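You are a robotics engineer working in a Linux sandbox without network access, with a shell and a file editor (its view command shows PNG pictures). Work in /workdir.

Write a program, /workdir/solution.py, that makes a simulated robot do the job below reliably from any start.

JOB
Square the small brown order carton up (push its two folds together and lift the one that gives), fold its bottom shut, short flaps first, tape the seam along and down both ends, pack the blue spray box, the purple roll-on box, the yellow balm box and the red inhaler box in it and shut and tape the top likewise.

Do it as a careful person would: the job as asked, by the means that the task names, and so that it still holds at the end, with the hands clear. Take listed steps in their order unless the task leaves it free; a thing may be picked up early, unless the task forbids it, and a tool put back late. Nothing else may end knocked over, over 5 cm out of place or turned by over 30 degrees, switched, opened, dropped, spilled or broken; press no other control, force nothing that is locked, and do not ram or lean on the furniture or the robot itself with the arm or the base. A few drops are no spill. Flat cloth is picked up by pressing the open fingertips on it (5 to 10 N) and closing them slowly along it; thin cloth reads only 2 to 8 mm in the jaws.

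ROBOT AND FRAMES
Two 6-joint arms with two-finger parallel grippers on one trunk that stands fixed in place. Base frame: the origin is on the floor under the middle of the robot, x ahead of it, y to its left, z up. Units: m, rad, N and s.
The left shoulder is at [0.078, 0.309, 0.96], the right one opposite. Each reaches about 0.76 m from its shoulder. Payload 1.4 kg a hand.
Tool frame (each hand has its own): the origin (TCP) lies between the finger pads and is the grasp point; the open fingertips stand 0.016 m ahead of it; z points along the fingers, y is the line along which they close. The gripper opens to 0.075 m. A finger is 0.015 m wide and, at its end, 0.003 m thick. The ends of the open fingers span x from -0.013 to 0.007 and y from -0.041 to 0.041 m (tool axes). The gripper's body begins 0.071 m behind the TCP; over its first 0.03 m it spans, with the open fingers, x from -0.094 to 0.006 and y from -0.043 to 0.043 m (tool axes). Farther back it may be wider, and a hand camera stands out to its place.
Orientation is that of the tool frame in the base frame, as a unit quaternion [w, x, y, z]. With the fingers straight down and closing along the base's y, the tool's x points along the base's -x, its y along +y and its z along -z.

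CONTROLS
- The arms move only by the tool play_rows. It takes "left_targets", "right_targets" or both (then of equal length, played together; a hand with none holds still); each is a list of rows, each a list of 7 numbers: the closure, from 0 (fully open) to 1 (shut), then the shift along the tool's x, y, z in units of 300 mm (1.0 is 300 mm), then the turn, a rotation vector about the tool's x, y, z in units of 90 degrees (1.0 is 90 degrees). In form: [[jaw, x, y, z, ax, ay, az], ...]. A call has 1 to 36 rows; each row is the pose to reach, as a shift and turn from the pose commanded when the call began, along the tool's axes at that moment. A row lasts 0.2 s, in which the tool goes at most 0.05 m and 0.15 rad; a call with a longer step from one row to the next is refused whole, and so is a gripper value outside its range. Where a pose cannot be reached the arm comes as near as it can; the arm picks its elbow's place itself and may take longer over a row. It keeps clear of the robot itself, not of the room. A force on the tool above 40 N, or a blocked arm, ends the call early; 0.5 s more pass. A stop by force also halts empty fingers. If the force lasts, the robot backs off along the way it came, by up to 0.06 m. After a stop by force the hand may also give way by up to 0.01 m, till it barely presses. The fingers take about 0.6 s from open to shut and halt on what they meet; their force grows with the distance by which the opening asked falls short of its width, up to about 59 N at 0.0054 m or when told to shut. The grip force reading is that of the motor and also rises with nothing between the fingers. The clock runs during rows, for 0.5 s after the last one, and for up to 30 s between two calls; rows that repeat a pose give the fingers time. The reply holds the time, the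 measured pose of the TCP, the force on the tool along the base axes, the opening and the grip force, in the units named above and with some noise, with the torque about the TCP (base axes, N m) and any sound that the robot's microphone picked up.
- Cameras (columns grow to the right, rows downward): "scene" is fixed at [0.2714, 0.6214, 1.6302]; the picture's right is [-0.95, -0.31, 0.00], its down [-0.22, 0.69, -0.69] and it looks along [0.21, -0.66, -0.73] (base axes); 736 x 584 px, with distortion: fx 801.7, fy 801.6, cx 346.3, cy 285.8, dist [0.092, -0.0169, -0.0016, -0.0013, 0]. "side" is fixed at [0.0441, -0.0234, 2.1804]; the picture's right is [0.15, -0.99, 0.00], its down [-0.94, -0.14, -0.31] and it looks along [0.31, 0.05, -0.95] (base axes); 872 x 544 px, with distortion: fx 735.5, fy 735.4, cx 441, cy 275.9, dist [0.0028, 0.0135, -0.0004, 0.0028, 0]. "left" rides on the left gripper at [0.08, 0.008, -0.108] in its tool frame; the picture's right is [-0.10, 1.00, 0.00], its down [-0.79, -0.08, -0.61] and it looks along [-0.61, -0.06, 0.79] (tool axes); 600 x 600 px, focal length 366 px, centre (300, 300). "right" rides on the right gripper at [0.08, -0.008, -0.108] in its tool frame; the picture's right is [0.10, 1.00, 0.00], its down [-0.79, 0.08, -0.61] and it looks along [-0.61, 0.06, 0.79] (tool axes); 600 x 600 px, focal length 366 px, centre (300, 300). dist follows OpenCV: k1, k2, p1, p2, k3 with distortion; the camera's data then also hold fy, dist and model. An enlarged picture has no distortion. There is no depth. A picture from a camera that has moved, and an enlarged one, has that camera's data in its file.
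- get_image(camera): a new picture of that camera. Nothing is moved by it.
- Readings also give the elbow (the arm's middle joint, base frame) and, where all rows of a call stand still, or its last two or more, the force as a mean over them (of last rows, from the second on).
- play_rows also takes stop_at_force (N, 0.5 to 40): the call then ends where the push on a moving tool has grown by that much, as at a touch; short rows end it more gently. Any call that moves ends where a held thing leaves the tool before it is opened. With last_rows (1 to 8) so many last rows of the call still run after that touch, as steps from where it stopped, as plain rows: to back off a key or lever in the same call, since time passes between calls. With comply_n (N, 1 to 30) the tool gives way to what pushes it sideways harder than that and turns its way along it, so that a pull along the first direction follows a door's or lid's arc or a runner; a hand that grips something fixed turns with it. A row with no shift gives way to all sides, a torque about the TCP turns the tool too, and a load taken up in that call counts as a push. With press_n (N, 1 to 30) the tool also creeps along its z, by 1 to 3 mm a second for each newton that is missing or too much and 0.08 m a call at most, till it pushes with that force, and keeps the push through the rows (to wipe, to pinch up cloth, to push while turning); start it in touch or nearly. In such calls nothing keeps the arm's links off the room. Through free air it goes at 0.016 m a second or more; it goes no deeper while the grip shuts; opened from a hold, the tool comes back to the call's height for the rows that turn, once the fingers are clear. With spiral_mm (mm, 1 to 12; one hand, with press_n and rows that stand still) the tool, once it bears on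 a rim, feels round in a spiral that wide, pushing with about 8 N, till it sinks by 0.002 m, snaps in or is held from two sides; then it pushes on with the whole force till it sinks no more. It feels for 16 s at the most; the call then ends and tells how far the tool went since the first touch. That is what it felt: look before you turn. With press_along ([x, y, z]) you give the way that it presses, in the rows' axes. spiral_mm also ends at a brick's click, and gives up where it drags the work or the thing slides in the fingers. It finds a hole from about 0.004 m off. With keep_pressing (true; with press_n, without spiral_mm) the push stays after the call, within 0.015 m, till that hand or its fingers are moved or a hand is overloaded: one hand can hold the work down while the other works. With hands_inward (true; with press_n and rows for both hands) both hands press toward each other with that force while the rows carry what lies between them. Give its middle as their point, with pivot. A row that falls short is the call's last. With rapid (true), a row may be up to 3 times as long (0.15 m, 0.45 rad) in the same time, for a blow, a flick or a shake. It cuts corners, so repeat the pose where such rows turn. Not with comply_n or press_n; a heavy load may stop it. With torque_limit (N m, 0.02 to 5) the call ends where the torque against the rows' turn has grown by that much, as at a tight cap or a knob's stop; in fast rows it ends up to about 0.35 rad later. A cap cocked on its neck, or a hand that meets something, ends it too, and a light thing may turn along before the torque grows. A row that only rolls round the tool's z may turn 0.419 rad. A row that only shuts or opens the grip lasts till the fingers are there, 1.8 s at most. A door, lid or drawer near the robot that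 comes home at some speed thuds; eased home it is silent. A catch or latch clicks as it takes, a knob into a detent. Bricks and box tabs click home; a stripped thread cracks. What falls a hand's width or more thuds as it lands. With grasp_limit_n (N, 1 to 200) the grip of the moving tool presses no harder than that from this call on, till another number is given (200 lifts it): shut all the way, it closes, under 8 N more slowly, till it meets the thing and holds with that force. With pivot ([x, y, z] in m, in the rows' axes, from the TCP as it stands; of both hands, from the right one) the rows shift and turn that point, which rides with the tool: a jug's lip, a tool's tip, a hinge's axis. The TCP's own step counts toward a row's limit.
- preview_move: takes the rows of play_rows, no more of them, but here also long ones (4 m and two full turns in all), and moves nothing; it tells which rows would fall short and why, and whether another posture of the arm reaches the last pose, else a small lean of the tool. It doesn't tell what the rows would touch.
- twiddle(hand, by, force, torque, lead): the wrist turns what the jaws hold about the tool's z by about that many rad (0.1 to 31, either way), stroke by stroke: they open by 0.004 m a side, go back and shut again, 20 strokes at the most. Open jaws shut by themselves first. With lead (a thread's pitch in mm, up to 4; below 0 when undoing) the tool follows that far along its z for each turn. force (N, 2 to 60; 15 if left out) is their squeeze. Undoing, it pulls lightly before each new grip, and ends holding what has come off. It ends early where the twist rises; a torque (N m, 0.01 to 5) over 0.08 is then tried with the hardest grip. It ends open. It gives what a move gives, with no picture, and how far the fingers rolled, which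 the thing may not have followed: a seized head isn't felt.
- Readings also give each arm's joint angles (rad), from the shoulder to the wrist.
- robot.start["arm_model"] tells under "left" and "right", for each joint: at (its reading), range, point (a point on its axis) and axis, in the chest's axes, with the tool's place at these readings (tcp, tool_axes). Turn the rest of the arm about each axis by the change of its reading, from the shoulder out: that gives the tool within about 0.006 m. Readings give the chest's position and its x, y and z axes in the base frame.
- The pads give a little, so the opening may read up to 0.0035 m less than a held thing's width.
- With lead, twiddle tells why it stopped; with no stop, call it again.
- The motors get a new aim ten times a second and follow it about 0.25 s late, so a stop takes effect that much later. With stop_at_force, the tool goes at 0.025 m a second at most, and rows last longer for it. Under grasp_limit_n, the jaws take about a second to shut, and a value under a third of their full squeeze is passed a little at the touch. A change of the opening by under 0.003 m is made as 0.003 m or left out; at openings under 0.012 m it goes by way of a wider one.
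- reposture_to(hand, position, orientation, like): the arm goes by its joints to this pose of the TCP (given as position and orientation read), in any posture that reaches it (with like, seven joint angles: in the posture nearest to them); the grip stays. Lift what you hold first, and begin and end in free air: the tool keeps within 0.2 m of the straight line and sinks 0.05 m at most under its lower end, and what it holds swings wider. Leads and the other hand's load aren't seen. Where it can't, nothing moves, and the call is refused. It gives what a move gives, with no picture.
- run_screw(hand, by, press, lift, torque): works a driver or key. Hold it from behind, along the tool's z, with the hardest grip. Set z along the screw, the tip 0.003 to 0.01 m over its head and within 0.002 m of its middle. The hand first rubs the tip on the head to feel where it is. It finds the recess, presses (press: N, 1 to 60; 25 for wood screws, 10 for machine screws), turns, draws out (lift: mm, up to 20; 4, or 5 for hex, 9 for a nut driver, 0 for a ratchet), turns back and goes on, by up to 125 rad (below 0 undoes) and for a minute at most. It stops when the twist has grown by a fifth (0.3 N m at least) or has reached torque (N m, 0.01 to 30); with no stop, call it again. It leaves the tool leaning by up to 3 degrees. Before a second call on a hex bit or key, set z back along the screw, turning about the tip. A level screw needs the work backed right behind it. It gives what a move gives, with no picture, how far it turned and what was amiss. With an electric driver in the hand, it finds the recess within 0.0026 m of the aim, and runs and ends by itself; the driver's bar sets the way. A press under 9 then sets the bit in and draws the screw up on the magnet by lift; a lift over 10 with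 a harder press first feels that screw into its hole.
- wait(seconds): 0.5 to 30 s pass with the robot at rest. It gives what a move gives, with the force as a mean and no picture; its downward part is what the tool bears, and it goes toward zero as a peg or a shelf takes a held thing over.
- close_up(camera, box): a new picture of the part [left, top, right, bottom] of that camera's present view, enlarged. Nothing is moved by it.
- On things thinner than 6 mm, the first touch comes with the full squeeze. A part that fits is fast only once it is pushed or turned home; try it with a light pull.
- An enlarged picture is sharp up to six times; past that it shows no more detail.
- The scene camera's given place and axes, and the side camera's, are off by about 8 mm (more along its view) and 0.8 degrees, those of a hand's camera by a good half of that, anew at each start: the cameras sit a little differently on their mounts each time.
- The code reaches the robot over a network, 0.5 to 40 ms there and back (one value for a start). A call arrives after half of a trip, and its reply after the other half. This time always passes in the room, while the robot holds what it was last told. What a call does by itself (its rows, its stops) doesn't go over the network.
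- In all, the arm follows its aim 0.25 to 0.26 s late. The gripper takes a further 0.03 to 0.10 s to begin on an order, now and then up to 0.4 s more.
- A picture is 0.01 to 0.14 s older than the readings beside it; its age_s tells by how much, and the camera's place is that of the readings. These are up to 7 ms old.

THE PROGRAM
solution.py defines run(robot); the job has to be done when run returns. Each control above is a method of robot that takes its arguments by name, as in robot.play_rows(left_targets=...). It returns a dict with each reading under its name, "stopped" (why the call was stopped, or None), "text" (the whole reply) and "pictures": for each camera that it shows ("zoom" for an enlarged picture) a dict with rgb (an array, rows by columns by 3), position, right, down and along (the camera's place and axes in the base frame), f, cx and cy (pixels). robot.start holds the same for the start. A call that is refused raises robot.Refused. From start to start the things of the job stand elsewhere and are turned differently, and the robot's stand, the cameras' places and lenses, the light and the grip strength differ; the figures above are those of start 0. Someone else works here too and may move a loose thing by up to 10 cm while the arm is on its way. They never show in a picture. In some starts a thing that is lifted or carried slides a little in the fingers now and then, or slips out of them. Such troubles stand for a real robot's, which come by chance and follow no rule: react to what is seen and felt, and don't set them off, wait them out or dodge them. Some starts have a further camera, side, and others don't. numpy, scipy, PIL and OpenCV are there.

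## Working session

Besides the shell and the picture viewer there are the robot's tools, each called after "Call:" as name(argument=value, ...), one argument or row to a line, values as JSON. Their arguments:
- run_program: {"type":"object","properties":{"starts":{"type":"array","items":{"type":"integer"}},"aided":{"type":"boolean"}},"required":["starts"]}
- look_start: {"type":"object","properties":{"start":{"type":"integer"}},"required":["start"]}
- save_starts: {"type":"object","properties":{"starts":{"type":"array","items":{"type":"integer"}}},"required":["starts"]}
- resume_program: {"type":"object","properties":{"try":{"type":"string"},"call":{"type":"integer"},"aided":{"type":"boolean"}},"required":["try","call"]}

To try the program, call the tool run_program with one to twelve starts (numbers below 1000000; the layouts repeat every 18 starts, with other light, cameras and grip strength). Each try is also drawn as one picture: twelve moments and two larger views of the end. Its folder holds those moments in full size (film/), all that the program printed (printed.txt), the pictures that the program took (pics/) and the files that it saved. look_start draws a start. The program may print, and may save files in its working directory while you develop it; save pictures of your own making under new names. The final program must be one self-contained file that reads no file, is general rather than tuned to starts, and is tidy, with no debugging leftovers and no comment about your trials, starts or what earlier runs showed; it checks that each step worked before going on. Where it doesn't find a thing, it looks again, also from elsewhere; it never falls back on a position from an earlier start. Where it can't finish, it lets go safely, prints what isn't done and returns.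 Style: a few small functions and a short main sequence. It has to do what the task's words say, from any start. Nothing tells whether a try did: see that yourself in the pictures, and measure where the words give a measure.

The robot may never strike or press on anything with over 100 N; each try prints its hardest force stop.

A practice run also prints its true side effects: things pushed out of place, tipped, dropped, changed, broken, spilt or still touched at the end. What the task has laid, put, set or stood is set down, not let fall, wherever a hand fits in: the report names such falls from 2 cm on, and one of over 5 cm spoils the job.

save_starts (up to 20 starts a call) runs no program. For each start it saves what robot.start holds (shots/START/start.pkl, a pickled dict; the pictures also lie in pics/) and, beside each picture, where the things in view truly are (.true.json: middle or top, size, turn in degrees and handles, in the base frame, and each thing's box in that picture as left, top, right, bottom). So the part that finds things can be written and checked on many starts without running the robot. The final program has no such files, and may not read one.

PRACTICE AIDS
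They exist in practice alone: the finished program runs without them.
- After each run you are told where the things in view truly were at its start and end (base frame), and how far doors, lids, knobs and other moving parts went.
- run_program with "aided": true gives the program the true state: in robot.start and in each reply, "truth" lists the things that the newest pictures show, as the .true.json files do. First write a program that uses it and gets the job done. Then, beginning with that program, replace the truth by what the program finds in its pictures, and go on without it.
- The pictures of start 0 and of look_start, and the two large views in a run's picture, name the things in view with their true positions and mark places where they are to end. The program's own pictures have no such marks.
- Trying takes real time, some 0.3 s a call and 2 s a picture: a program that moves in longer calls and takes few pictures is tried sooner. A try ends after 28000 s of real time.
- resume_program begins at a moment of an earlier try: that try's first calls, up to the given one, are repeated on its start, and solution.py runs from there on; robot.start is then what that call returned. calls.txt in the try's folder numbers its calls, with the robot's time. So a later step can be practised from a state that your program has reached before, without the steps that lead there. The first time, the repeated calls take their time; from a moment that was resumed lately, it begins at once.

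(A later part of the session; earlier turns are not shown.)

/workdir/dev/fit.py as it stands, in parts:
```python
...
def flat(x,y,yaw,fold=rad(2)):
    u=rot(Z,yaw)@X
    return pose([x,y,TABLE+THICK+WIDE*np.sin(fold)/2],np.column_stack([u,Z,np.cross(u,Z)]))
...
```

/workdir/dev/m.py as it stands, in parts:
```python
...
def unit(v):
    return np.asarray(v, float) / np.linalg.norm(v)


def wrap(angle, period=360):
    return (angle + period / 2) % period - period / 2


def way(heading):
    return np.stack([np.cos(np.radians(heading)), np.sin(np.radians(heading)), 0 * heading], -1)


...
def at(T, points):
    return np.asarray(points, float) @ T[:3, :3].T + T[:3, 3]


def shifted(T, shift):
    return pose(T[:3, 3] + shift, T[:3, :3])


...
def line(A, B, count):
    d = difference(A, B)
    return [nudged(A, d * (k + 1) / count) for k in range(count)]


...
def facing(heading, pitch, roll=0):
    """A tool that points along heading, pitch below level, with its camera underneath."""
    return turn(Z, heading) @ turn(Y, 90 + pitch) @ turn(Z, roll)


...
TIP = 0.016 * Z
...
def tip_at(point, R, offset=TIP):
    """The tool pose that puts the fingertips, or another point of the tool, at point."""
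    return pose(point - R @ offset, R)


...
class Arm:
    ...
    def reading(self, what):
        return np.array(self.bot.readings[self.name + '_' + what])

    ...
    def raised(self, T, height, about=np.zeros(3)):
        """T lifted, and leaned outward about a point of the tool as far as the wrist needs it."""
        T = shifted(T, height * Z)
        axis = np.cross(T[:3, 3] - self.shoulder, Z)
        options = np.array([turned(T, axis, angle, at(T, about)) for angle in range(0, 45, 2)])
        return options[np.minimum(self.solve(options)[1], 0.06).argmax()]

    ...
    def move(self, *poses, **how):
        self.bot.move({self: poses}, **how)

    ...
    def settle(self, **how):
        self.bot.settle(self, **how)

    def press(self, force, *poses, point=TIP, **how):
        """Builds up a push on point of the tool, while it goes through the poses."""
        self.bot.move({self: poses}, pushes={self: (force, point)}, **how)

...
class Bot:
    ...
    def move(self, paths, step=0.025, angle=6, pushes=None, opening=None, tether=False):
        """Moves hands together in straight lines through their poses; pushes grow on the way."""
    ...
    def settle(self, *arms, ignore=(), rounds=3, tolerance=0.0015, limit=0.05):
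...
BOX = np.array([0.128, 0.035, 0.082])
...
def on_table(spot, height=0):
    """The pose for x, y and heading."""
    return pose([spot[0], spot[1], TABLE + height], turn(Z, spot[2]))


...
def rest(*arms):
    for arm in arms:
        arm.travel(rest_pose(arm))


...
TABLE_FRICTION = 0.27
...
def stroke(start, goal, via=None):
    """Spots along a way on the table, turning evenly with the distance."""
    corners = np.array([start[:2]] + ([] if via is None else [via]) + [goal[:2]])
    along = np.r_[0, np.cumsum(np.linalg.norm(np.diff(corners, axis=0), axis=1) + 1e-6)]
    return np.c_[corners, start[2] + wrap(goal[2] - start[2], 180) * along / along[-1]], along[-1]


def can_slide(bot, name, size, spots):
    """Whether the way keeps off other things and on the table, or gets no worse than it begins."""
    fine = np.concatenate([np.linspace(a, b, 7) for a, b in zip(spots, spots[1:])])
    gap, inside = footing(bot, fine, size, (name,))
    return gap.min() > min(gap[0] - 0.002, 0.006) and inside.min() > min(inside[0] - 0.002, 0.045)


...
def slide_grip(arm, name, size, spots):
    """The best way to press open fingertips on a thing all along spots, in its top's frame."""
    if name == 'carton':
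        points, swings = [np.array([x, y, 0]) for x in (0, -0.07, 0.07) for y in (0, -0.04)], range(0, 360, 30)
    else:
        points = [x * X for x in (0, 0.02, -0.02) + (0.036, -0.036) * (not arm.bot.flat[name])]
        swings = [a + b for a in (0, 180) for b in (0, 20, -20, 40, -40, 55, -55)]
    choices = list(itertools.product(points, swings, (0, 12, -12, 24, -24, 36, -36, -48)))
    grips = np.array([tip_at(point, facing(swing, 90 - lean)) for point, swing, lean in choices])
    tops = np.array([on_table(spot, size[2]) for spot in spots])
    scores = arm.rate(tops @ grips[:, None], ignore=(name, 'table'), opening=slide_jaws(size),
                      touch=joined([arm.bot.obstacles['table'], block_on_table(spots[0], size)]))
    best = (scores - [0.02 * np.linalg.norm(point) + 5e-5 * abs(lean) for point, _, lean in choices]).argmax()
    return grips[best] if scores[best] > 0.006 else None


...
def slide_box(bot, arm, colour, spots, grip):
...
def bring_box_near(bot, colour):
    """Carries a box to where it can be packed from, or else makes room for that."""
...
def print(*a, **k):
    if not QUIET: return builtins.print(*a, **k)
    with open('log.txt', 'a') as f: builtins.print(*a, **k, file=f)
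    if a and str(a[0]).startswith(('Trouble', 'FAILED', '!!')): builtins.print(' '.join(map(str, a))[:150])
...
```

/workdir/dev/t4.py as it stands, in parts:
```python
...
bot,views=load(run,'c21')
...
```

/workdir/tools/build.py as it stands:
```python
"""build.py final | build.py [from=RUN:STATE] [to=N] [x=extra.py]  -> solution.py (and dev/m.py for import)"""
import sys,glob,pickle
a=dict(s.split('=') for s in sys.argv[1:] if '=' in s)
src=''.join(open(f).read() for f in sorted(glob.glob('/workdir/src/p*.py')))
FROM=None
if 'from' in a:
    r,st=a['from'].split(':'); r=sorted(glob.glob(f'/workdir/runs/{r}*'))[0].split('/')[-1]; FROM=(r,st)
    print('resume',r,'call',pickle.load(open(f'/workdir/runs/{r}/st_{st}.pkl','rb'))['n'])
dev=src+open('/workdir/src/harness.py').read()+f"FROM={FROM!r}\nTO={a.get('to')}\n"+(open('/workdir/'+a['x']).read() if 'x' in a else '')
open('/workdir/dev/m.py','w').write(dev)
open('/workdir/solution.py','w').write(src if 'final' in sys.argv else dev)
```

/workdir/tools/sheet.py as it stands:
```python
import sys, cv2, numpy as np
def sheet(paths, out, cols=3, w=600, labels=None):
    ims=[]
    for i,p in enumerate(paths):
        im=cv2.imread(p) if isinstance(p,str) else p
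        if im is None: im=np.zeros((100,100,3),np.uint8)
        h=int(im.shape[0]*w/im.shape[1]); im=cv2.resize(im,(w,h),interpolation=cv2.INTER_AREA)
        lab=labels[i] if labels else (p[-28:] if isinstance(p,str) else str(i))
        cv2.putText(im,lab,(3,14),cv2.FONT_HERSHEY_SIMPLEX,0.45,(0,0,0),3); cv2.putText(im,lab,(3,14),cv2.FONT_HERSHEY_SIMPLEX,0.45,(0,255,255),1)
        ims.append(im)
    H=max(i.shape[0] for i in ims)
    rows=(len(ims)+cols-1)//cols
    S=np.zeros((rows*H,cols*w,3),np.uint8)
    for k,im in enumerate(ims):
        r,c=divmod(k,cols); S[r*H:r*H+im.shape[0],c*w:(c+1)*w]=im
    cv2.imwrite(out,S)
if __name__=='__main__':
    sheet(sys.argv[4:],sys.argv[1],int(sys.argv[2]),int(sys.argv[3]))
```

View /workdir/runs/166_start3006/film.png

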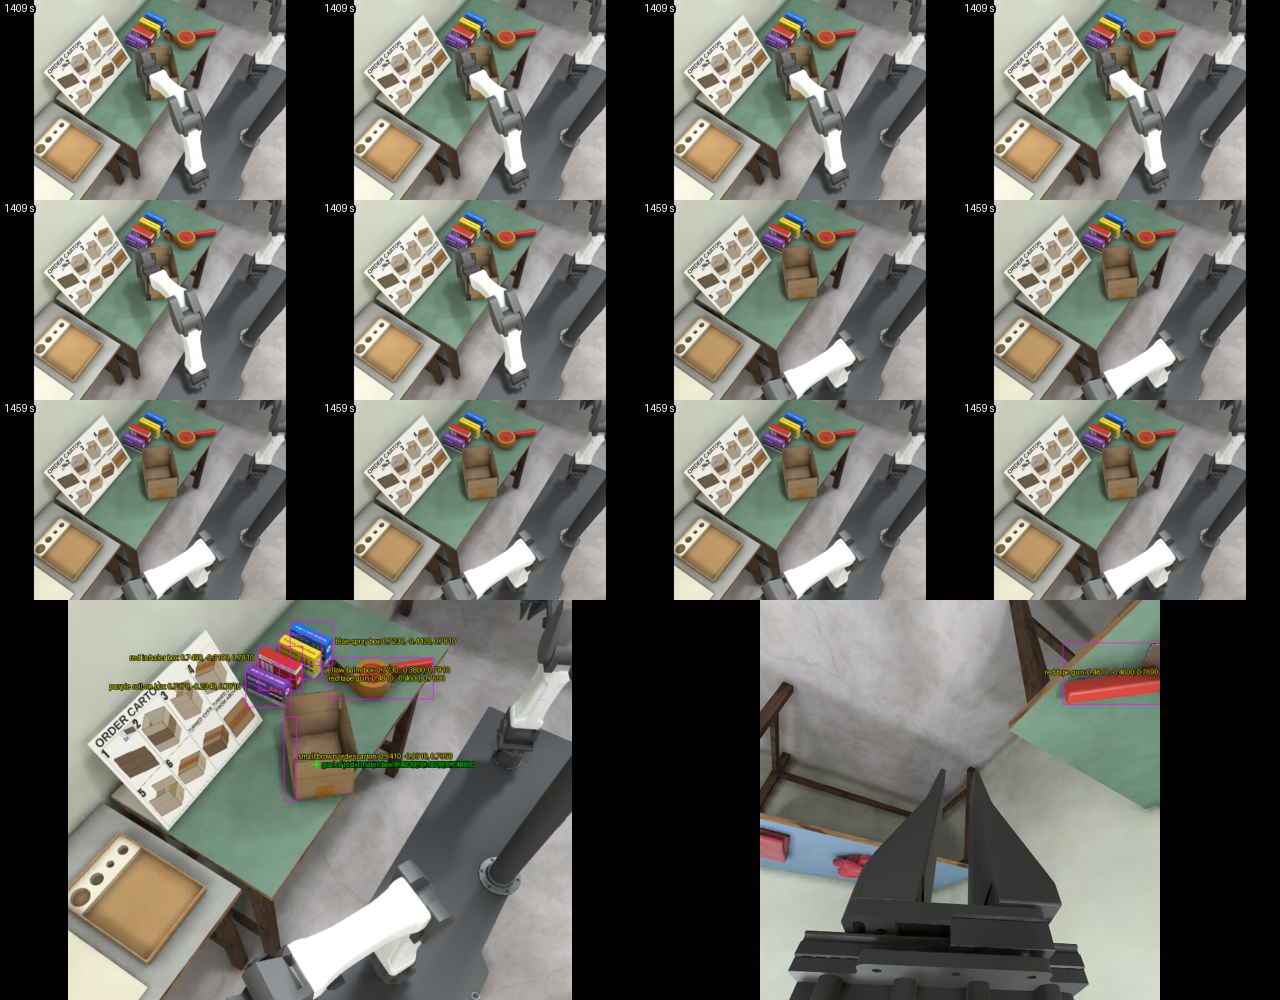

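```bash
cd /workdir; cat > x/so.py <<'E'
QUIET = False
def slide(arm, name, size, spots, grip, force=11):
    poses = [on_table(spot, size[2]) @ grip for spot in spots]
    def s(tag): print('    ', tag, ((at(arm.place, TIP) - at(poses[0], TIP)) * 1000).round(), arm.reading('contact_force').round())
    arm.move(shifted(poses[0], 0.008 * Z))
    arm.settle(); s('above')
    arm.press(-force * Z, poses[0], step=0.004); s('pressed')
    for a, b, T in zip(spots, spots[1:], poses[1:]):
        arm.press(-force * Z + TABLE_FRICTION * force * unit(np.r_[(b - a)[:2], 1e-9])); s('drag')
        for P in line(poses[0], T, 3): arm.move(P, step=0.012, angle=4); s('on')
    arm.press(0 * Z); s('off')
    arm.move(arm.raised(poses[-1], 0.03), arm.raised(poses[-1], 0.09))
    del arm.bot.obstacles[name]
def trial(bot, colour, length, sw, grip=None):
    start = bot.places[colour]; d = way(wrap(start[2], 180) + sw)
    spots = stroke(start, start + length * d)[0]
    grip = slide_grip(bot.right, colour, BOX, spots) if grip is None else grip
    print(colour, can_slide(bot, colour, BOX, spots), grip is not None and (at(grip, TIP), grip[:3, 2]), spots[0], spots[1])
    if grip is not None: slide_box(bot, bot.right, colour, spots, grip)
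def extra(bot):
    trial(bot, 'red', -0.06, 0)
    bring_box_near(bot, 'purple')
    for length in (0.06, -0.06): trial(bot, 'purple', length, 0)
    flip = 180 * (abs(wrap(bot.places['purple'][2])) > 90)
    for length in (0.06, -0.06): trial(bot, 'purple', length, 0, tip_at(0 * X, facing(flip, 66)))
    rest(bot.right)
E
python3 tools/build.py from=164_start3006:8 to=8 x=x/so.py
```

```text
resume 164_start3006 call 897
```

Call:
resume_program(
  try="164_start3006",
  call=897,
)

```text
start 3006: the program ran to its end; ended at 1567 s after 131 calls; force stops 0; side effects: none; picture: runs/167_start3006/film.png
truly, at the start (base frame, m): small brown order carton middle [0.51, -0.21, 0.742], turned -100.0 degrees; blue spray box middle [0.511, 0.222, 0.781], turned 3.0 degrees; small brown order carton inside top [0.464, -0.201, 0.818], turned -100.0 degrees; purple roll-on box middle [0.575, 0.15, 0.781], turned -5.0 degrees; yellow balm box middle [0.496, 0.081, 0.781], turned 6.0 degrees; red inhaler box middle [0.504, -0.012, 0.757], turned 0.0 degrees; small brown order carton left bottom flap middle [0.429, -0.169, 0.748], turned to 0.0 degrees (shut 90.0, open 0.0); small brown order carton front bottom flap middle [0.42, -0.193, 0.742], turned to 0.0 degrees (shut 90.0, open 0.0); small brown order carton back bottom flap middle [0.394, -0.341, 0.751], turned to 0.0 degrees (shut 90.0, open 0.0); small brown order carton left wall middle [0.515, -0.185, 0.748], turned to 2.0 degrees (shut 90.0, open 0.0); small brown order carton back wall middle [0.483, -0.357, 0.751], turned to 178.0 degrees (shut 90.0, open 0.0); small brown order carton left top flap middle [0.601, -0.2, 0.748], turned to 0.0 degrees (shut 90.0, open 0.0);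 small brown order carton front top flap middle [0.6, -0.226, 0.742], turned to 0.0 degrees (shut 90.0, open 0.0); small brown order carton back top flap middle [0.573, -0.373, 0.751], turned to 0.0 degrees (shut 90.0, open 0.0)
truly, at the end (base frame, m): small brown order carton middle [0.541, -0.051, 0.795], turned -49.0 degrees; blue spray box middle [0.723, -0.442, 0.781], turned -1.0 degrees; small brown order carton inside top [0.483, -0.102, 0.748], turned -49.0 degrees; purple roll-on box middle [0.536, -0.298, 0.781], turned 0.0 degrees; yellow balm box middle [0.723, -0.38, 0.781], turned -1.0 degrees; red inhaler box middle [0.69, -0.311, 0.804], turned 15.0 degrees; red tape gun middle [0.481, -0.46, 0.769], turned 43.0 degrees
truly, parts that move: small brown order carton left bottom flap turns from 90 (shut) to 0 (open) degrees: 0 at the start, 0 to 89.7 on the way, 89.7 at the end; small brown order carton front bottom flap turns from 90 (shut) to 0 (open) degrees: 0 at the start, 0 to 90 on the way, 90 at the end; small brown order carton back bottom flap turns from 90 (shut) to 0 (open) degrees: 0 at the start, 0 to 89.9 on the way, 89.9 at the end; small brown order carton left wall turns from 90 (shut) to 0 (open) degrees: 2 at the start, 2 to 2 on the way, 2 at the end; small brown order carton back wall turns from 90 (shut) to 0 (open) degrees: 178 at the start, 90.2 to 178 on the way, 90.2 at the end; small brown order carton left top flap turns from 90 (shut) to 0 (open) degrees: 0 at the start, 0 to 0 on the way, 0 at the end; small brown order carton front top flap turns from 90 (shut) to 0 (open) degrees: 0 at the start, -0.8 to 0 on the way, -0.8 at the end; small brown order carton back top flap turns from 90 (shut) to 0 (open) degrees: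 0 at the start, 0 to 0.9 on the way, 0.9 at the end
red True (array([0.036, 0.   , 0.   ]), array([-0.588,  0.   , -0.809])) [  0.722  -0.314 179.955] [  0.662  -0.314 179.955]
     above [ 1. -1. 13.] [-10.   1.  -2.]
     pressed [-6. -1. -2.] [ 6.  1. 15.]
     drag [-6. -2. -2.] [ 6. -0. 13.]
     on [-34.  -1.  -2.] [7. 0. 9.]
     on [-88.  -0. -33.] [2. 1. 2.]
     on [-104.   -1.  -36.] [7. 1. 2.]
     off [-74.  -2. -14.] [ 2. -0. -2.]
  926 slide_box right red [ 0.669 -0.312  0.915]  27s
  951 carry_box right purple [ 0.498 -0.301  0.102]  18s
purple False (array([0., 0., 0.]), array([ 0.208,  0.   , -0.978])) [ 0.498 -0.301  0.102] [ 0.558 -0.301  0.102]
     above [ 1.  0. 10.] [-8.  1. -0.]
     pressed [-5. -0. -3.] [ 2.  1. 14.]
     drag [-5. -0. -3.] [-0.  1. 14.]
     on [-4.  2. -3.] [-13.  -1.  11.]
     on [22.  1. -3.] [-12.  -0.   9.]
     on [43.  0. -3.] [-12.  -0.  10.]
     off [50.  0.  1.] [-9.  0. -0.]
  972 slide_box right purple [ 0.552 -0.302 -0.188]  11s
purple True (array([0., 0., 0.]), array([ 0.208,  0.   , -0.978])) [ 0.552 -0.302 -0.188] [ 0.492 -0.302 -0.188]
  977 slide_box right purple [ 0.543 -0.302  0.028]  3s
purple False (array([0., 0., 0.]), array([ 0.407,  0.   , -0.914])) [ 0.543 -0.302  0.028] [ 0.603 -0.302  0.028]
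     above [3. 0. 9.] [-2.  0.  3.]
     pressed [-3. -0. -2.] [ 3. -0. 16.]
     drag [-3.  0. -2.] [-2.  0. 15.]
     on [-1.  0. -2.] [-13.   0.  13.]
     on [19.  0. -2.] [-13.  -0.  14.]
     on [40.  0. -3.] [-14.  -1.  13.]
     off [56.  0.  3.] [-9. -0.  0.]
  1006 slide_box right purple [ 0.583 -0.3    0.239]  24s
purple True (array([0., 0., 0.]), array([ 0.407,  0.   , -0.914])) [ 0.583 -0.3    0.239] [ 0.523 -0.301  0.239]
     above [ 3. -1.  8.] [ 1. -0.  2.]
     pressed [-3. -1. -3.] [ 4. -1. 18.]
     drag [-5. -1. -3.] [-0. -0. 15.]
     on [-17.  -1.  -2.] [ 9. -1.  9.]
     on [-38.  -1.  -2.] [ 8.  0. 10.]
     on [-58.  -1.  -3.] [ 7.  0. 11.]
     off [-55.  -1.   1.] [4. 0. 1.]
  1027 slide_box right purple [ 0.533 -0.301  0.235]  11s
```

```bash
cd /workdir; python3 - <<'E'
import sys; sys.path.insert(0,'tools'); from ed import *
sub(p5,'''        points = [x * X for x in (0, 0.02, -0.02) + (0.036, -0.036) * (not arm.bot.flat[name])]
''','''        points = [0 * X] + [0.02 * X, -0.02 * X] * arm.bot.flat[name]    # a standing box would tip if held off its middle
''')
E
grep -n "bot.flat\[.*\] *=\|put_box(" src/*.py | cut -c1-160; python3 tools/build.py; grep -v "^    !!" /tmp/stress2.txt | grep -v " ok "; grep -c " ok " /tmp/stress2.txt; uptime
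```

```text
src/harness.py:98:            e = bot.places[key] - np.r_[t['centre'][:2], t['yaw']]; print('  %s[%.0f %.0f %.0f]' % (key, e[0] * 1000, e[1] * 1000, wrap(e[2], 
src/p4_things.py:344:        put_box(bot, colour, fit.x, flat)
src/p4_things.py:356:def put_box(bot, colour, spot, flat):
src/p4_things.py:357:    bot.places[colour], bot.flat[colour], bot.obstacles[colour] = spot, flat, box_shape(spot, flat)
src/p5_boxes.py:239:        put_box(bot, colour, end, False)
src/p5_boxes.py:247:    if bot.flat[colour] == flat and near_spot(bot.places[colour], spots[0], 0.006, 5):
src/p5_boxes.py:251:        put_box(bot, colour, spots[-1], flat)
src/p5_boxes.py:370:    put_box(bot, colour, goal, False)
242 8 FAILED t=1165 [(486, 'gun')] 
    Trouble: there is no way to move the tape gun 
50
 13:22:25 up 21:53,  0 users,  load average: 2.26, 2.21, 2.04
```

```bash
cd /workdir; python3 - <<'E'
import sys; sys.path.insert(0,'tools'); from ed import *
sub(p5,'''[0 * X] + [0.02 * X, -0.02 * X] * arm.bot.flat[name]    # a standing box would tip if held off its middle
''','''[0 * X, 0.02 * X, -0.02 * X] if arm.bot.flat[name] else [0 * X]    # else it would tip
''')
E
cat x/ns.py; ls runs | grep -E "^15[5-7]"; for d in runs/156*; do echo $d; grep -hE "Trouble|FAILED|!!" $d/printed.txt $d/log.txt 2>/dev/null| cut -c1-140 | head -8; done
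```

```text
QUIET = True
_bi = Bot.__init__
def _bi2(s, robot):
    _bi(s, robot); s.fixed.pop('side', None)
Bot.__init__ = _bi2
155_start17
156_start18
156_start20
156_start23
156_start25
156_start29
156_start33
runs/156_start18
!! call 773 pack_boxes:2590 bring_box_near:2519
Trouble: there is no way to bring the yellow box near
!! call 792 pack_boxes:2590 bring_box_near:2519
Trouble: there is no way to bring the yellow box near
!! call 811 pack_boxes:2590 bring_box_near:2519
Trouble: there is no way to bring the yellow box near
FAILED at call 811 run:2749 Trouble('gave up')
!! call 773 pack_boxes:2590 bring_box_near:2519
runs/156_start20
!! call 564 shut_and_tape:2428 fold_flaps:2199 press_near_flap:2184 settle:401 settle:540 send:496 take:506
Trouble: a move ended early: stopped in row 4 (left hand): the arm was blocked (hand on something outside); the commanded pose is now the me
!! call 699 shut_and_tape:2431 tape_far_half:2387 roll:2330 send:496 take:506
Trouble: a move ended early: out of reach
!! call 910 turn_over:2468 stand_up:2010 carry_by_flap:1978 travel:428 send:496 take:506
Trouble: a move ended early: out of reach
!! call 1006 pack_boxes:2592 lower_box:2554 check_grip:2534
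Trouble: the yellow box has turned in the fingers
runs/156_start23
!! call 988 shut_and_tape:2428 fold_flaps:2199 press_near_flap:2186
Trouble: the long flaps are not both held down
!! call 988 shut_and_tape:2428 fold_flaps:2199 press_near_flap:2186
Trouble: the long flaps are not both held down
runs/156_start25
!! call 923 pack_boxes:2590 bring_box_near:2520 carry_box:1603 set_box_down:1594 send:496 take:506
Trouble: a move ended early: out of reach
!! call 1116 shut_and_tape:2428 fold_flaps:2199 press_near_flap:2186
Trouble: the long flaps are not both held down
!! call 923 pack_boxes:2590 bring_box_near:2520 carry_box:1603 set_box_down:1594 send:496 take:506
Trouble: a move ended early: out of reach
!! call 1116 shut_and_tape:2428 fold_flaps:2199 press_near_flap:2186
Trouble: the long flaps are not both held down
runs/156_start29
runs/156_start33
!! call 312 square_carton:1849 push_folds:2891 push_folds:1800 push:1795 send:496 take:506
Trouble: a move ended early: stopped in row 6 (left hand): the force on the tool passed its limit at 40 N (the readings are from after the s
!! call 753 pack_boxes:2592 lower_box:2554 check_grip:2534
Trouble: the purple box has turned in the fingers
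!! call 971 pack_boxes:2592 lower_box:2554 check_grip:2534
Trouble: the red box has turned in the fingers
!! call 312 square_carton:1849 push_folds:2891 push_folds:1800 push:1795 send:496 take:506
Trouble: a move ended early: stopped in row 6 (left hand): the force on the tool passed its limit at 40 N (the readings are from after the s
```

```bash
cd /workdir; pkill xargs; pkill -f dry2.py; (cat x/ns.py; echo "TRIES = 6") > x/ns2.py; python3 tools/build.py x=x/ns2.py; grep -c " ok " /tmp/stress2.txt; grep FAILED /tmp/stress2.txt
```

```text
51
242 8 FAILED t=1165 [(486, 'gun')] 
251 17 FAILED t=1440 [(702, 'yellow')] 
```

Call:
run_program(
  starts=[4016,4021,4024,4027],
)

```text
start 4016: the program ran to its end; ended at 1992 s after 1205 calls; force stops 1, the hardest at 50 N; side effects: none; picture: runs/168_start4016/film.png
truly, at the start (base frame, m): small brown order carton middle [0.425, -0.182, 0.742], turned -71.0 degrees; blue spray box middle [0.386, 0.195, 0.757], turned 170.0 degrees; small brown order carton inside top [0.38, -0.197, 0.818], turned -71.0 degrees; purple roll-on box middle [0.464, -0.002, 0.757], turned -177.0 degrees; yellow balm box middle [0.469, 0.087, 0.757], turned -176.0 degrees; red inhaler box middle [0.302, 0.03, 0.757], turned 37.0 degrees; small brown order carton left bottom flap middle [0.334, -0.186, 0.748], turned to 0.0 degrees (shut 90.0, open 0.0); small brown order carton front bottom flap middle [0.338, -0.211, 0.742], turned to 0.0 degrees (shut 90.0, open 0.0); small brown order carton left wall middle [0.417, -0.158, 0.748], turned to 2.0 degrees (shut 90.0, open 0.0); small brown order carton left top flap middle [0.499, -0.13, 0.748], turned to 0.0 degrees (shut 90.0, open 0.0); carton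 leaflet middle [0.644, 0.065, 0.873], turned -90.0 degrees; small brown order carton front top flap middle [0.511, -0.152, 0.742], turned to 0.0 degrees (shut 90.0, open 0.0); small brown order carton back bottom flap middle [0.387, -0.353, 0.751], turned to 0.0 degrees (shut 90.0, open 0.0); small brown order carton back wall middle [0.473, -0.323, 0.751], turned to 178.0 degrees (shut 90.0, open 0.0); small brown order carton right bottom flap middle [0.399, -0.376, 0.744], turned to -0.0 degrees (shut 90.0, open 0.0); small brown order carton right wall middle [0.481, -0.347, 0.744], turned to 2.0 degrees (shut 90.0, open 0.0)
truly, at the end (base frame, m): small brown order carton middle [0.47, -0.108, 0.795], turned -52.0 degrees; blue spray box middle [0.39, -0.13, 0.788], turned 37.0 degrees; small brown order carton inside top [0.409, -0.155, 0.748], turned -52.0 degrees; purple roll-on box middle [0.434, -0.185, 0.788], turned -141.0 degrees; yellow balm box middle [0.365, -0.097, 0.788], turned -143.0 degrees; red inhaler box middle [0.459, -0.216, 0.788], turned 39.0 degrees; red tape gun middle [0.447, -0.572, 0.769], turned 11.0 degrees
truly, parts that move: small brown order carton left bottom flap turns from 90 (shut) to 0 (open) degrees: 0 at the start, 0 to 89.7 on the way, 89.7 at the end; small brown order carton front bottom flap turns from 90 (shut) to 0 (open) degrees: 0 at the start, 0 to 90 on the way, 90 at the end; small brown order carton left wall turns from 90 (shut) to 0 (open) degrees: 2 at the start, 2 to 88.6 on the way, 88.5 at the end; small brown order carton left top flap turns from 90 (shut) to 0 (open) degrees: 0 at the start, -0.1 to 100.3 on the way, 90 at the end; small brown order carton front top flap turns from 90 (shut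) to 0 (open) degrees: 0 at the start, -1.6 to 90.3 on the way, 90.3 at the end; small brown order carton back bottom flap turns from 90 (shut) to 0 (open) degrees: 0 at the start, 0 to 90 on the way, 90 at the end; small brown order carton back wall turns from 90 (shut) to 0 (open) degrees: 178 at the start, 91.4 to 178 on the way, 91.5 at the end; small brown order carton right bottom flap turns from 90 (shut) to 0 (open) degrees: -0 at the start, -0 to 89.7 on the way, 89.7 at the end
!! call 20 calibrate:1084
Trouble: the left camera saw too little of the carton
!! call 862 pack_boxes:2657 bring_box_near:2583 carry_box:1628 set_box_down:1618 settle:402 settle:549 send:498 take:516
Trouble: a move ended early: stopped in row 2 (right hand): the force on the tool passed its limit at 50 N (the readings are from after the stop) (han
!! call 1036 shut_and_tape:2484 fold_flaps:2248 press_near_flap:2233 settle:402 settle:549 send:498 take:516
Trouble: a move ended early: stopped in row 4 (left hand): the arm was blocked (hand on something outside); the commanded pose is now the measured one

start 4021: the program ran to its end; ended at 1912 s after 1159 calls; force stops 0; side effects: none; picture: runs/168_start4021/film.png
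truly, at the start (base frame, m): small brown order carton middle [0.409, -0.214, 0.742], turned -117.0 degrees; blue spray box middle [0.337, 0.266, 0.757], turned -126.0 degrees; small brown order carton inside top [0.367, -0.192, 0.818], turned -117.0 degrees; purple roll-on box middle [0.43, 0.162, 0.757], turned -11.0 degrees; yellow balm box middle [0.491, 0.012, 0.757], turned -78.0 degrees; red inhaler box middle [0.409, 0.048, 0.781], turned -91.0 degrees; small brown order carton left bottom flap middle [0.343, -0.152, 0.748], turned to 0.0 degrees (shut 90.0, open 0.0); small brown order carton front bottom flap middle [0.328, -0.172, 0.742], turned to 0.0 degrees (shut 90.0, open 0.0); small brown order carton left wall middle [0.42, -0.192, 0.748], turned to 2.0 degrees (shut 90.0, open 0.0); small brown order carton back bottom flap middle [0.259, -0.305, 0.751], turned to 0.0 degrees (shut 90.0, open 0.0); small brown order carton right bottom flap middle [0.251, -0.329, 0.744], turned to -0.0 degrees (shut 90.0, open 0.0); small brown order carton back wall middle [0.34, -0.347, 0.751], turned to 178.0 degrees (shut 90.0, open 0.0); small brown order carton left top flap middle [0.498, -0.232, 0.748], turned to 0.0 degrees (shut 90.0, open 0.0); small brown order carton front top flap middle [0.49, -0.256, 0.742], turned to 0.0 degrees (shut 90.0, open 0.0); small brown order carton right wall middle [0.328, -0.37, 0.744], turned to 2.0 degrees (shut 90.0, open 0.0); small brown order carton back top flap middle [0.421, -0.389, 0.751], turned to 0.0 degrees (shut 90.0, open 0.0)
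truly, at the end (base frame, m): small brown order carton middle [0.493, -0.108, 0.795], turned -37.0 degrees; blue spray box middle [0.51, -0.217, 0.788], turned -127.0 degrees; small brown order carton inside top [0.447, -0.169, 0.748], turned -37.0 degrees; purple roll-on box middle [0.388, -0.123, 0.788], turned -128.0 degrees; yellow balm box middle [0.421, -0.148, 0.788], turned -127.0 degrees; red inhaler box middle [0.477, -0.192, 0.788], turned -127.0 degrees; red tape gun middle [0.448, -0.574, 0.769], turned 9.0 degrees
truly, parts that move: small brown order carton left bottom flap turns from 90 (shut) to 0 (open) degrees: 0 at the start, 0 to 89.7 on the way, 89.7 at the end; small brown order carton front bottom flap turns from 90 (shut) to 0 (open) degrees: 0 at the start, 0 to 90 on the way, 90 at the end; small brown order carton left wall turns from 90 (shut) to 0 (open) degrees: 2 at the start, 2 to 89.5 on the way, 89.3 at the end; small brown order carton back bottom flap turns from 90 (shut) to 0 (open) degrees: 0 at the start, 0 to 90 on the way, 90 at the end; small brown order carton right bottom flap turns from 90 (shut) to 0 (open) degrees: -0 at the start, -0 to 89.7 on the way, 89.7 at the end; small brown order carton back wall turns from 90 (shut) to 0 (open) degrees: 178 at the start, 90.5 to 178 on the way, 90.7 at the end; small brown order carton left top flap turns from 90 (shut) to 0 (open) degrees: 0 at the start, 0 to 100.3 on the way, 90 at the end; small brown order carton front top flap turns from 90 (shut) to 0 (open) degrees: 0 at the start, -1.2 to 90.3 on the way, 90.3 at the end
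!! call 977 shut_and_tape:2484 fold_flaps:2248 press_near_flap:2235
Trouble: the long flaps are not both held down

start 4024: the program ran to its end; ended at 1725 s after 1057 calls; force stops 0; side effects: none; picture: runs/168_start4024/film.png
truly, at the start (base frame, m): small brown order carton middle [0.51, -0.115, 0.742], turned -90.0 degrees; blue spray box middle [0.453, 0.321, 0.757], turned -58.0 degrees; small brown order carton inside top [0.463, -0.115, 0.818], turned -90.0 degrees; purple roll-on box middle [0.479, 0.197, 0.781], turned 0.0 degrees; yellow balm box middle [0.475, 0.129, 0.781], turned 0.0 degrees; red inhaler box middle [0.588, 0.113, 0.757], turned -105.0 degrees; small brown order carton left bottom flap middle [0.423, -0.09, 0.748], turned to 0.0 degrees (shut 90.0, open 0.0); small brown order carton front bottom flap middle [0.419, -0.115, 0.742], turned to 0.0 degrees (shut 90.0, open 0.0); small brown order carton back bottom flap middle [0.419, -0.265, 0.751], turned to 0.0 degrees (shut 90.0, open 0.0); small brown order carton right bottom flap middle [0.423, -0.29, 0.744], turned to -0.0 degrees (shut 90.0, open 0.0); small brown order carton left wall middle [0.51, -0.09, 0.748], turned to 2.0 degrees (shut 90.0, open 0.0); small brown order carton back wall middle [0.51, -0.265, 0.751], turned to 178.0 degrees (shut 90.0, open 0.0); small brown order carton right wall middle [0.51, -0.29, 0.744], turned to 2.0 degrees (shut 90.0, open 0.0); small brown order carton left top flap middle [0.597, -0.09, 0.748], turned to 0.0 degrees (shut 90.0, open 0.0); small brown order carton front top flap middle [0.601, -0.115, 0.742], turned to 0.0 degrees (shut 90.0, open 0.0); brown gift tray middle [0.6, 0.5, 0.755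], turned -90.0 degrees
truly, at the end (base frame, m): small brown order carton middle [0.491, -0.109, 0.795], turned -46.0 degrees; blue spray box middle [0.465, -0.192, 0.788], turned -136.0 degrees; small brown order carton inside top [0.435, -0.162, 0.748], turned -46.0 degrees; purple roll-on box middle [0.495, -0.221, 0.788], turned 46.0 degrees; yellow balm box middle [0.412, -0.141, 0.788], turned 42.0 degrees; red inhaler box middle [0.384, -0.11, 0.788], turned -136.0 degrees
truly, parts that move: small brown order carton left bottom flap turns from 90 (shut) to 0 (open) degrees: 0 at the start, 0 to 112.1 on the way, 89.7 at the end; small brown order carton front bottom flap turns from 90 (shut) to 0 (open) degrees: 0 at the start, -0.4 to 90.3 on the way, 90 at the end; small brown order carton back bottom flap turns from 90 (shut) to 0 (open) degrees: 0 at the start, -2 to 90.3 on the way, 90 at the end; small brown order carton right bottom flap turns from 90 (shut) to 0 (open) degrees: -0 at the start, -0 to 101.2 on the way, 89.7 at the end; small brown order carton left wall turns from 90 (shut) to 0 (open) degrees: 2 at the start, 2 to 135 on the way, 87.5 at the end; small brown order carton back wall turns from 90 (shut) to 0 (open) degrees: 178 at the start, 45 to 178 on the way, 92.5 at the end; small brown order carton right wall turns from 90 (shut) to 0 (open) degrees: 2 at the start, 2 to 135 on the way, 87.5 at the end; small brown order carton left top flap turns from 90 (shut) to 0 (open) degrees: 0 at the start, -0.1 to 100.3 on the way, 90 at the end

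start 4027: the program ran to its end; ended at 355 s after 214 calls; force stops 0; side effects: none; picture: runs/168_start4027/film.png
truly, at the start (base frame, m): small brown order carton middle [0.476, -0.276, 0.742], turned -102.0 degrees; blue spray box middle [0.47, 0.125, 0.781], turned -7.0 degrees; small brown order carton inside top [0.43, -0.266, 0.818], turned -102.0 degrees; purple roll-on box middle [0.536, 0.041, 0.757], turned 177.0 degrees; yellow balm box middle [0.475, -0.021, 0.781], turned 0.0 degrees; red inhaler box middle [0.509, -0.097, 0.757], turned -5.0 degrees; small brown order carton left bottom flap middle [0.395, -0.234, 0.748], turned to 0.0 degrees (shut 90.0, open 0.0); small brown order carton front bottom flap middle [0.386, -0.257, 0.742], turned to 0.0 degrees (shut 90.0, open 0.0); small brown order carton back bottom flap middle [0.356, -0.404, 0.751], turned to 0.0 degrees (shut 90.0, open 0.0); small brown order carton left wall middle [0.481, -0.251, 0.748], turned to 2.0 degrees (shut 90.0, open 0.0); small brown order carton back wall middle [0.445, -0.423, 0.751], turned to 178.0 degrees (shut 90.0, open 0.0); small brown order carton left top flap middle [0.566, -0.269, 0.748], turned to 0.0 degrees (shut 90.0, open 0.0); small brown order carton front top flap middle [0.565, -0.295, 0.742], turned to 0.0 degrees (shut 90.0, open 0.0); small brown order carton back top flap middle [0.535, -0.441, 0.751], turned to 0.0 degrees (shut 90.0, open 0.0); brown gift tray middle [0.6, 0.35, 0.755], turned -90.0 degrees
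truly, at the end (base frame, m): small brown order carton middle [0.476, -0.276, 0.742], turned -102.0 degrees; blue spray box middle [0.47, 0.125, 0.781], turned -7.0 degrees; small brown order carton inside top [0.43, -0.266, 0.818], turned -102.0 degrees; purple roll-on box middle [0.536, 0.041, 0.757], turned 177.0 degrees; yellow balm box middle [0.475, -0.021, 0.781], turned 0.0 degrees; red inhaler box middle [0.509, -0.097, 0.757], turned -5.0 degrees; brown gift tray middle [0.6, 0.35, 0.755], turned -90.0 degrees; small brown order carton back bottom flap middle [0.356, -0.404, 0.751], turned to 0.0 degrees (shut 90.0, open 0.0); small brown order carton back wall middle [0.445, -0.423, 0.751], turned to 178.0 degrees (shut 90.0, open 0.0)
truly, parts that move: small brown order carton left bottom flap turns from 90 (shut) to 0 (open) degrees: 0 at the start, 0 to 0 on the way, 0 at the end; small brown order carton front bottom flap turns from 90 (shut) to 0 (open) degrees: 0 at the start, 0 to 0 on the way, 0 at the end; small brown order carton back bottom flap turns from 90 (shut) to 0 (open) degrees: 0 at the start, 0 to 0 on the way, 0 at the end; small brown order carton left wall turns from 90 (shut) to 0 (open) degrees: 2 at the start, 2 to 2 on the way, 2 at the end; small brown order carton back wall turns from 90 (shut) to 0 (open) degrees: 178 at the start, 178 to 178 on the way, 178 at the end; small brown order carton left top flap turns from 90 (shut) to 0 (open) degrees: 0 at the start, 0 to 0 on the way, 0 at the end; small brown order carton front top flap turns from 90 (shut) to 0 (open) degrees: 0 at the start, 0 to 0 on the way, 0 at the end; small brown order carton back top flap turns from 90 (shut) to 0 (open) degrees: 0 at the start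, 0 to 0 on the way, 0 at the end
!! call 29 calibrate:1084
Trouble: the left camera saw too little of the carton
!! call 66 calibrate:1084
Trouble: the left camera saw too little of the carton
!! call 103 calibrate:1084
Trouble: the left camera saw too little of the carton
!! call 139 calibrate:1084
Trouble: the left camera saw too little of the carton
!! call 177 calibrate:1084
Trouble: the left camera saw too little of the carton
!! call 214 calibrate:1084
Trouble: the left camera saw too little of the carton
FAILED at call 214 run:2816 Trouble('gave up')
```

```bash
cd /workdir; sed -n 84,244p src/p4_things.py; ls runs/168_start4027/pics | grep png | head -24 | tr '\n' ' '; P=runs/168_start4027/pics; python3 tools/sheet.py v/a.png 5 320 $(ls $P/*.png | grep -v side | head -20)
```

```text
def rest_pose(arm):
    return pose([0.18, -0.55 * arm.side, 1.05], facing(-65 * arm.side, 72))


def rest(*arms):
    for arm in arms:
        arm.travel(rest_pose(arm))


def viewpoints(arm, target, distances=(0.25, 0.4), slopes=(35, 85), headings=(0, 360), margin=0.04):
    """Free postures from which the hand's camera sees target above the fingers."""
    random, count = np.random.default_rng(int(arm.bot.readings['t'])), 8000
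    angles = random.uniform([headings[0], 90 + slopes[0], 0], [headings[1], 90 + slopes[1], 360], (count, 3))
    cameras = np.tile(np.eye(4), (count, 1, 1))
    cameras[:, :3, :3] = Rotation.from_euler('ZYZ', angles, degrees=True).as_matrix()
    cameras[:, :3, 3] = target - cameras[:, :3, 2] * random.uniform(*distances, (count, 1))
    off_centre = hinge(0, random.uniform(-0.35, -0.15, count), 0) @ hinge(1, random.uniform(-0.2, 0.2, count), 0)
    q, room = arm.solve(cameras @ off_centre @ inverse(arm.mount))
    q = q[room > 0.1][:400]
    return q[arm.clearance(q) > margin] if len(q) else q


def many_viewpoints(arm, target, count):
    """Varied postures to see target from, as near and steep as the arm's reach allows."""
    for farthest, flattest in ((0.42, 35), (0.52, 28), (0.62, 22)):
        postures = viewpoints(arm, target, (0.27, farthest), (flattest, 85))
        if len(postures) > 100:
            break
    check(len(postures) > count, 'the %s arm has no place to look from' % arm.name)
    return varied(postures, arm.aim, count)


def look_at(arm, target, unlike=None, **limits):
    """Takes a picture of target from the nearest good posture, on another side than unlike."""
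    postures = viewpoints(arm, target, **limits)
    check(len(postures), 'the %s arm has no place to look from' % arm.name)
    cost = np.linalg.norm((postures - arm.aim) * [2, 2, 2, 1, 1, 0.7], axis=1)
    if unlike is not None:
        eyes = (arm.tool(postures) @ arm.mount)[:, :3, 3]
        cost -= 15 * np.linalg.norm(eyes - unlike.place[:3, 3], axis=1).clip(0, 0.2)
    arm.travel(arm.tool(postures[cost.argmin()]))
    return arm.bot.look(arm)


def varied(postures, start, count):
    """Some postures that differ much from each other, in an order that is quick to go through."""
    chosen, tour = [postures[np.abs(postures - start).max(1).argmin()]], [start]
    while len(chosen) < count:
        nearest = np.linalg.norm((postures[:, None] - chosen) * [2, 1.5, 1.5, 1, 1, 0.7], axis=2).min(1)
        chosen.append(postures[nearest.argmax()])
    while chosen:
        tour.append(chosen.pop(np.abs(np.array(chosen) - tour[-1]).max(1).argmin()))
    return tour[1:]


def balance_colours(bot, view, spot):
    """Learns a camera's colour cast from the card."""
    patch = np.random.default_rng(0).uniform(-0.1, 0.1, (200, 3)) * [1, 1, 0]
    points = at(on_table(spot, 0.009), patch)
    if view.shows(points).sum() > 20:
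        tint = np.median(view.sample(view.rgb, view.project(points[view.shows(points)])), axis=0) / CARD_COLOUR
        bot.tints[view.camera] = np.clip(bot.tints.get(view.camera, 1) * tint / tint.mean(), 0.85, 1.15)


def fingertip_pixels(arm, views):
    """Where the open fingers end in a hand's pictures: they are what stays dark in all of them."""
    brightest, pixels = np.max([view.rgb.max(-1) for view in views], 0), []
    for column, row in views[0].project(FINGERTIPS, arm.lens).round().astype(int) - 50:
        window = brightest[row:row + 100, column:column + 100]
        light = np.median(window[:20])
        dark = cv2.morphologyEx(ramp(window, 0.7 * light, 0.55 * light), cv2.MORPH_OPEN, np.ones((3, 3)))
        widths = dark.sum(1)
        top = np.argmax(widths > 3)
        check(top > 0, 'the fingertips are not clearly seen')
        pixels.append((column + np.average(np.arange(100), weights=dark[top:top + 4].sum(0)),
                       row + top - (widths[top] - 3) / (widths[top] - widths[top - 1])))
    return np.array(pixels)


def fingertip_equations(bot, arm, views):
    """What the fingertips in a hand's pictures tell of the errors, linearised."""
    def pixels(errors):
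        return views[0].project(FINGERTIPS, arm.fixtures(errors[18 * bot.arms.index(arm):][:18])[1]).ravel() / 1.5

    rates = np.column_stack([pixels(bot.errors + step) - pixels(bot.errors) for step in 1e-5 * np.eye(48)]) / 1e-5
    return rates, fingertip_pixels(arm, views).ravel() / 1.5 - pixels(bot.errors) + rates @ bot.errors


def find_flat_carton(bot, views):
    """Of the brown patches in the views, the spot of the one that has the carton's outline."""
    grid, fits = Map(), []
    brown = grid.colour(views, ('brown',), [FLAT_CARTON[2]]) - grid.colour(views, ('green',), [FLAT_CARTON[2]])
    for _ in range(3):
        score, (x, y, heading) = grid.search(brown, FLAT_CARTON)
        brown[cells_in(grid, (x, y, heading), FLAT_CARTON[:2])] = 0
        if score > 0.2:
            fits.append(Fit(bot, lying_carton, [x, y, wrap(heading + 90, 180) - 90], [0.02, 0.02, 5], views, ('brown',), 0.03))
    fits = [fit for fit in fits if fit.quality > 0.5 and fit.support > 40 and (fit.doubt < [0.01, 0.01, 3]).all()]
    check(fits, 'the flat carton is not in sight')
    return max(fits, key=lambda fit: fit.support * fit.quality).x


def search_flat_carton(bot):
    """Finds the flat carton with the fixed cameras, or else with the help of the hands' cameras."""
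    views = bot.look_fixed()
    for arm in bot.right, bot.left:
        with contextlib.suppress(Trouble):
            return find_flat_carton(bot, views)
        views += [look_at(arm, [0.42, -0.1 * arm.side, TABLE], distances=(0.36, 0.55), slopes=(45, 85))] + bot.look_fixed()
        rest(arm)
    return find_flat_carton(bot, views)


def put_flat_carton(bot, spot):
    bot.places['carton'], bot.obstacles['carton'] = spot, block_on_table(spot, FLAT_CARTON)


def sight(bot, view, shape, reach):
    """Whether a view shows the shape well; the calibration learns from it if so."""
    fit = Fit(bot, lambda _: shape, [], [], [view], ('brown',), reach)
    if fit.quality > 0.5 and fit.support > 60:
        fit.teach()
        return True


def settle_calibration(bot, spot, views, equations):
    """Weighs all views of the carton and the fingertips together; gives the carton's spot."""
    rates, seen = (np.concatenate(part) for part in zip(*equations))
    covariance = np.linalg.inv(rates.T @ rates + np.diag(ERROR_SPREAD ** -2))
    bot.root = np.linalg.cholesky(covariance)
    pull = np.linalg.solve(bot.root, covariance @ rates.T @ seen - bot.errors)
    fit = Fit(bot, lying_carton, spot, [0.03, 0.03, 5], views, ('brown',), 0.008, pull=pull)
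    check(np.mean(np.array(fit.hits) < 0.4 * np.array(fit.totals)) < 0.2, 'the views of the carton do not agree')
    fit.teach()
    return fit.x


def calibrate(bot):
    """Looks at the flat carton from many postures to learn the errors of arms and cameras."""
    bot.obstacles = {'unknown': blocks((pose([0.5, 0, TABLE]), (1, 2, 0.2)), (pose([0.8, 0, 1]), (0.45, 2, 0.6)))}
    bot.errors, bot.root = 0 * bot.errors, np.diag(ERROR_SPREAD)
    bot.learn(0 * bot.errors, np.eye(len(bot.errors)))
    rest(*bot.arms)
    spot = search_flat_carton(bot)
    middle, shape, equations = np.r_[spot[:2], TABLE], lying_carton(spot), []
    views = [view for view in bot.look_fixed(middle, 0.25) if sight(bot, view, shape, 0.035)]
    for arm in bot.arms:
        own = []
        for q in many_viewpoints(arm, middle, 8):
            arm.travel(arm.tool(q), OPEN)
            view = bot.look(arm)
            own += [view] if sight(bot, view, shape, 0.025 if len(own) > 1 else 0.07) else []
        check(len(own) > 4, 'the %s camera saw too little of the carton' % arm.name)
        equations.append(fingertip_equations(bot, arm, own))
        views += own
        rest(arm)
    put_flat_carton(bot, settle_calibration(bot, spot, views, equations))
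    for view in {view.camera: view for view in views}.values():
        balance_colours(bot, view, bot.places['carton'])


000_left.png 000_right.png 000_scene.png 000_side.png 004_scene.png 006_right.png 007_scene.png 011_left.png 012_scene.png 014_zoom.png 017_left.png 019_left.png 022_left.png 024_left.png 028_left.png 031_left.png 033_left.png 036_left.png 049_scene.png 051_right.png 052_scene.png 056_left.png 057_scene.png 059_zoom.png 
```

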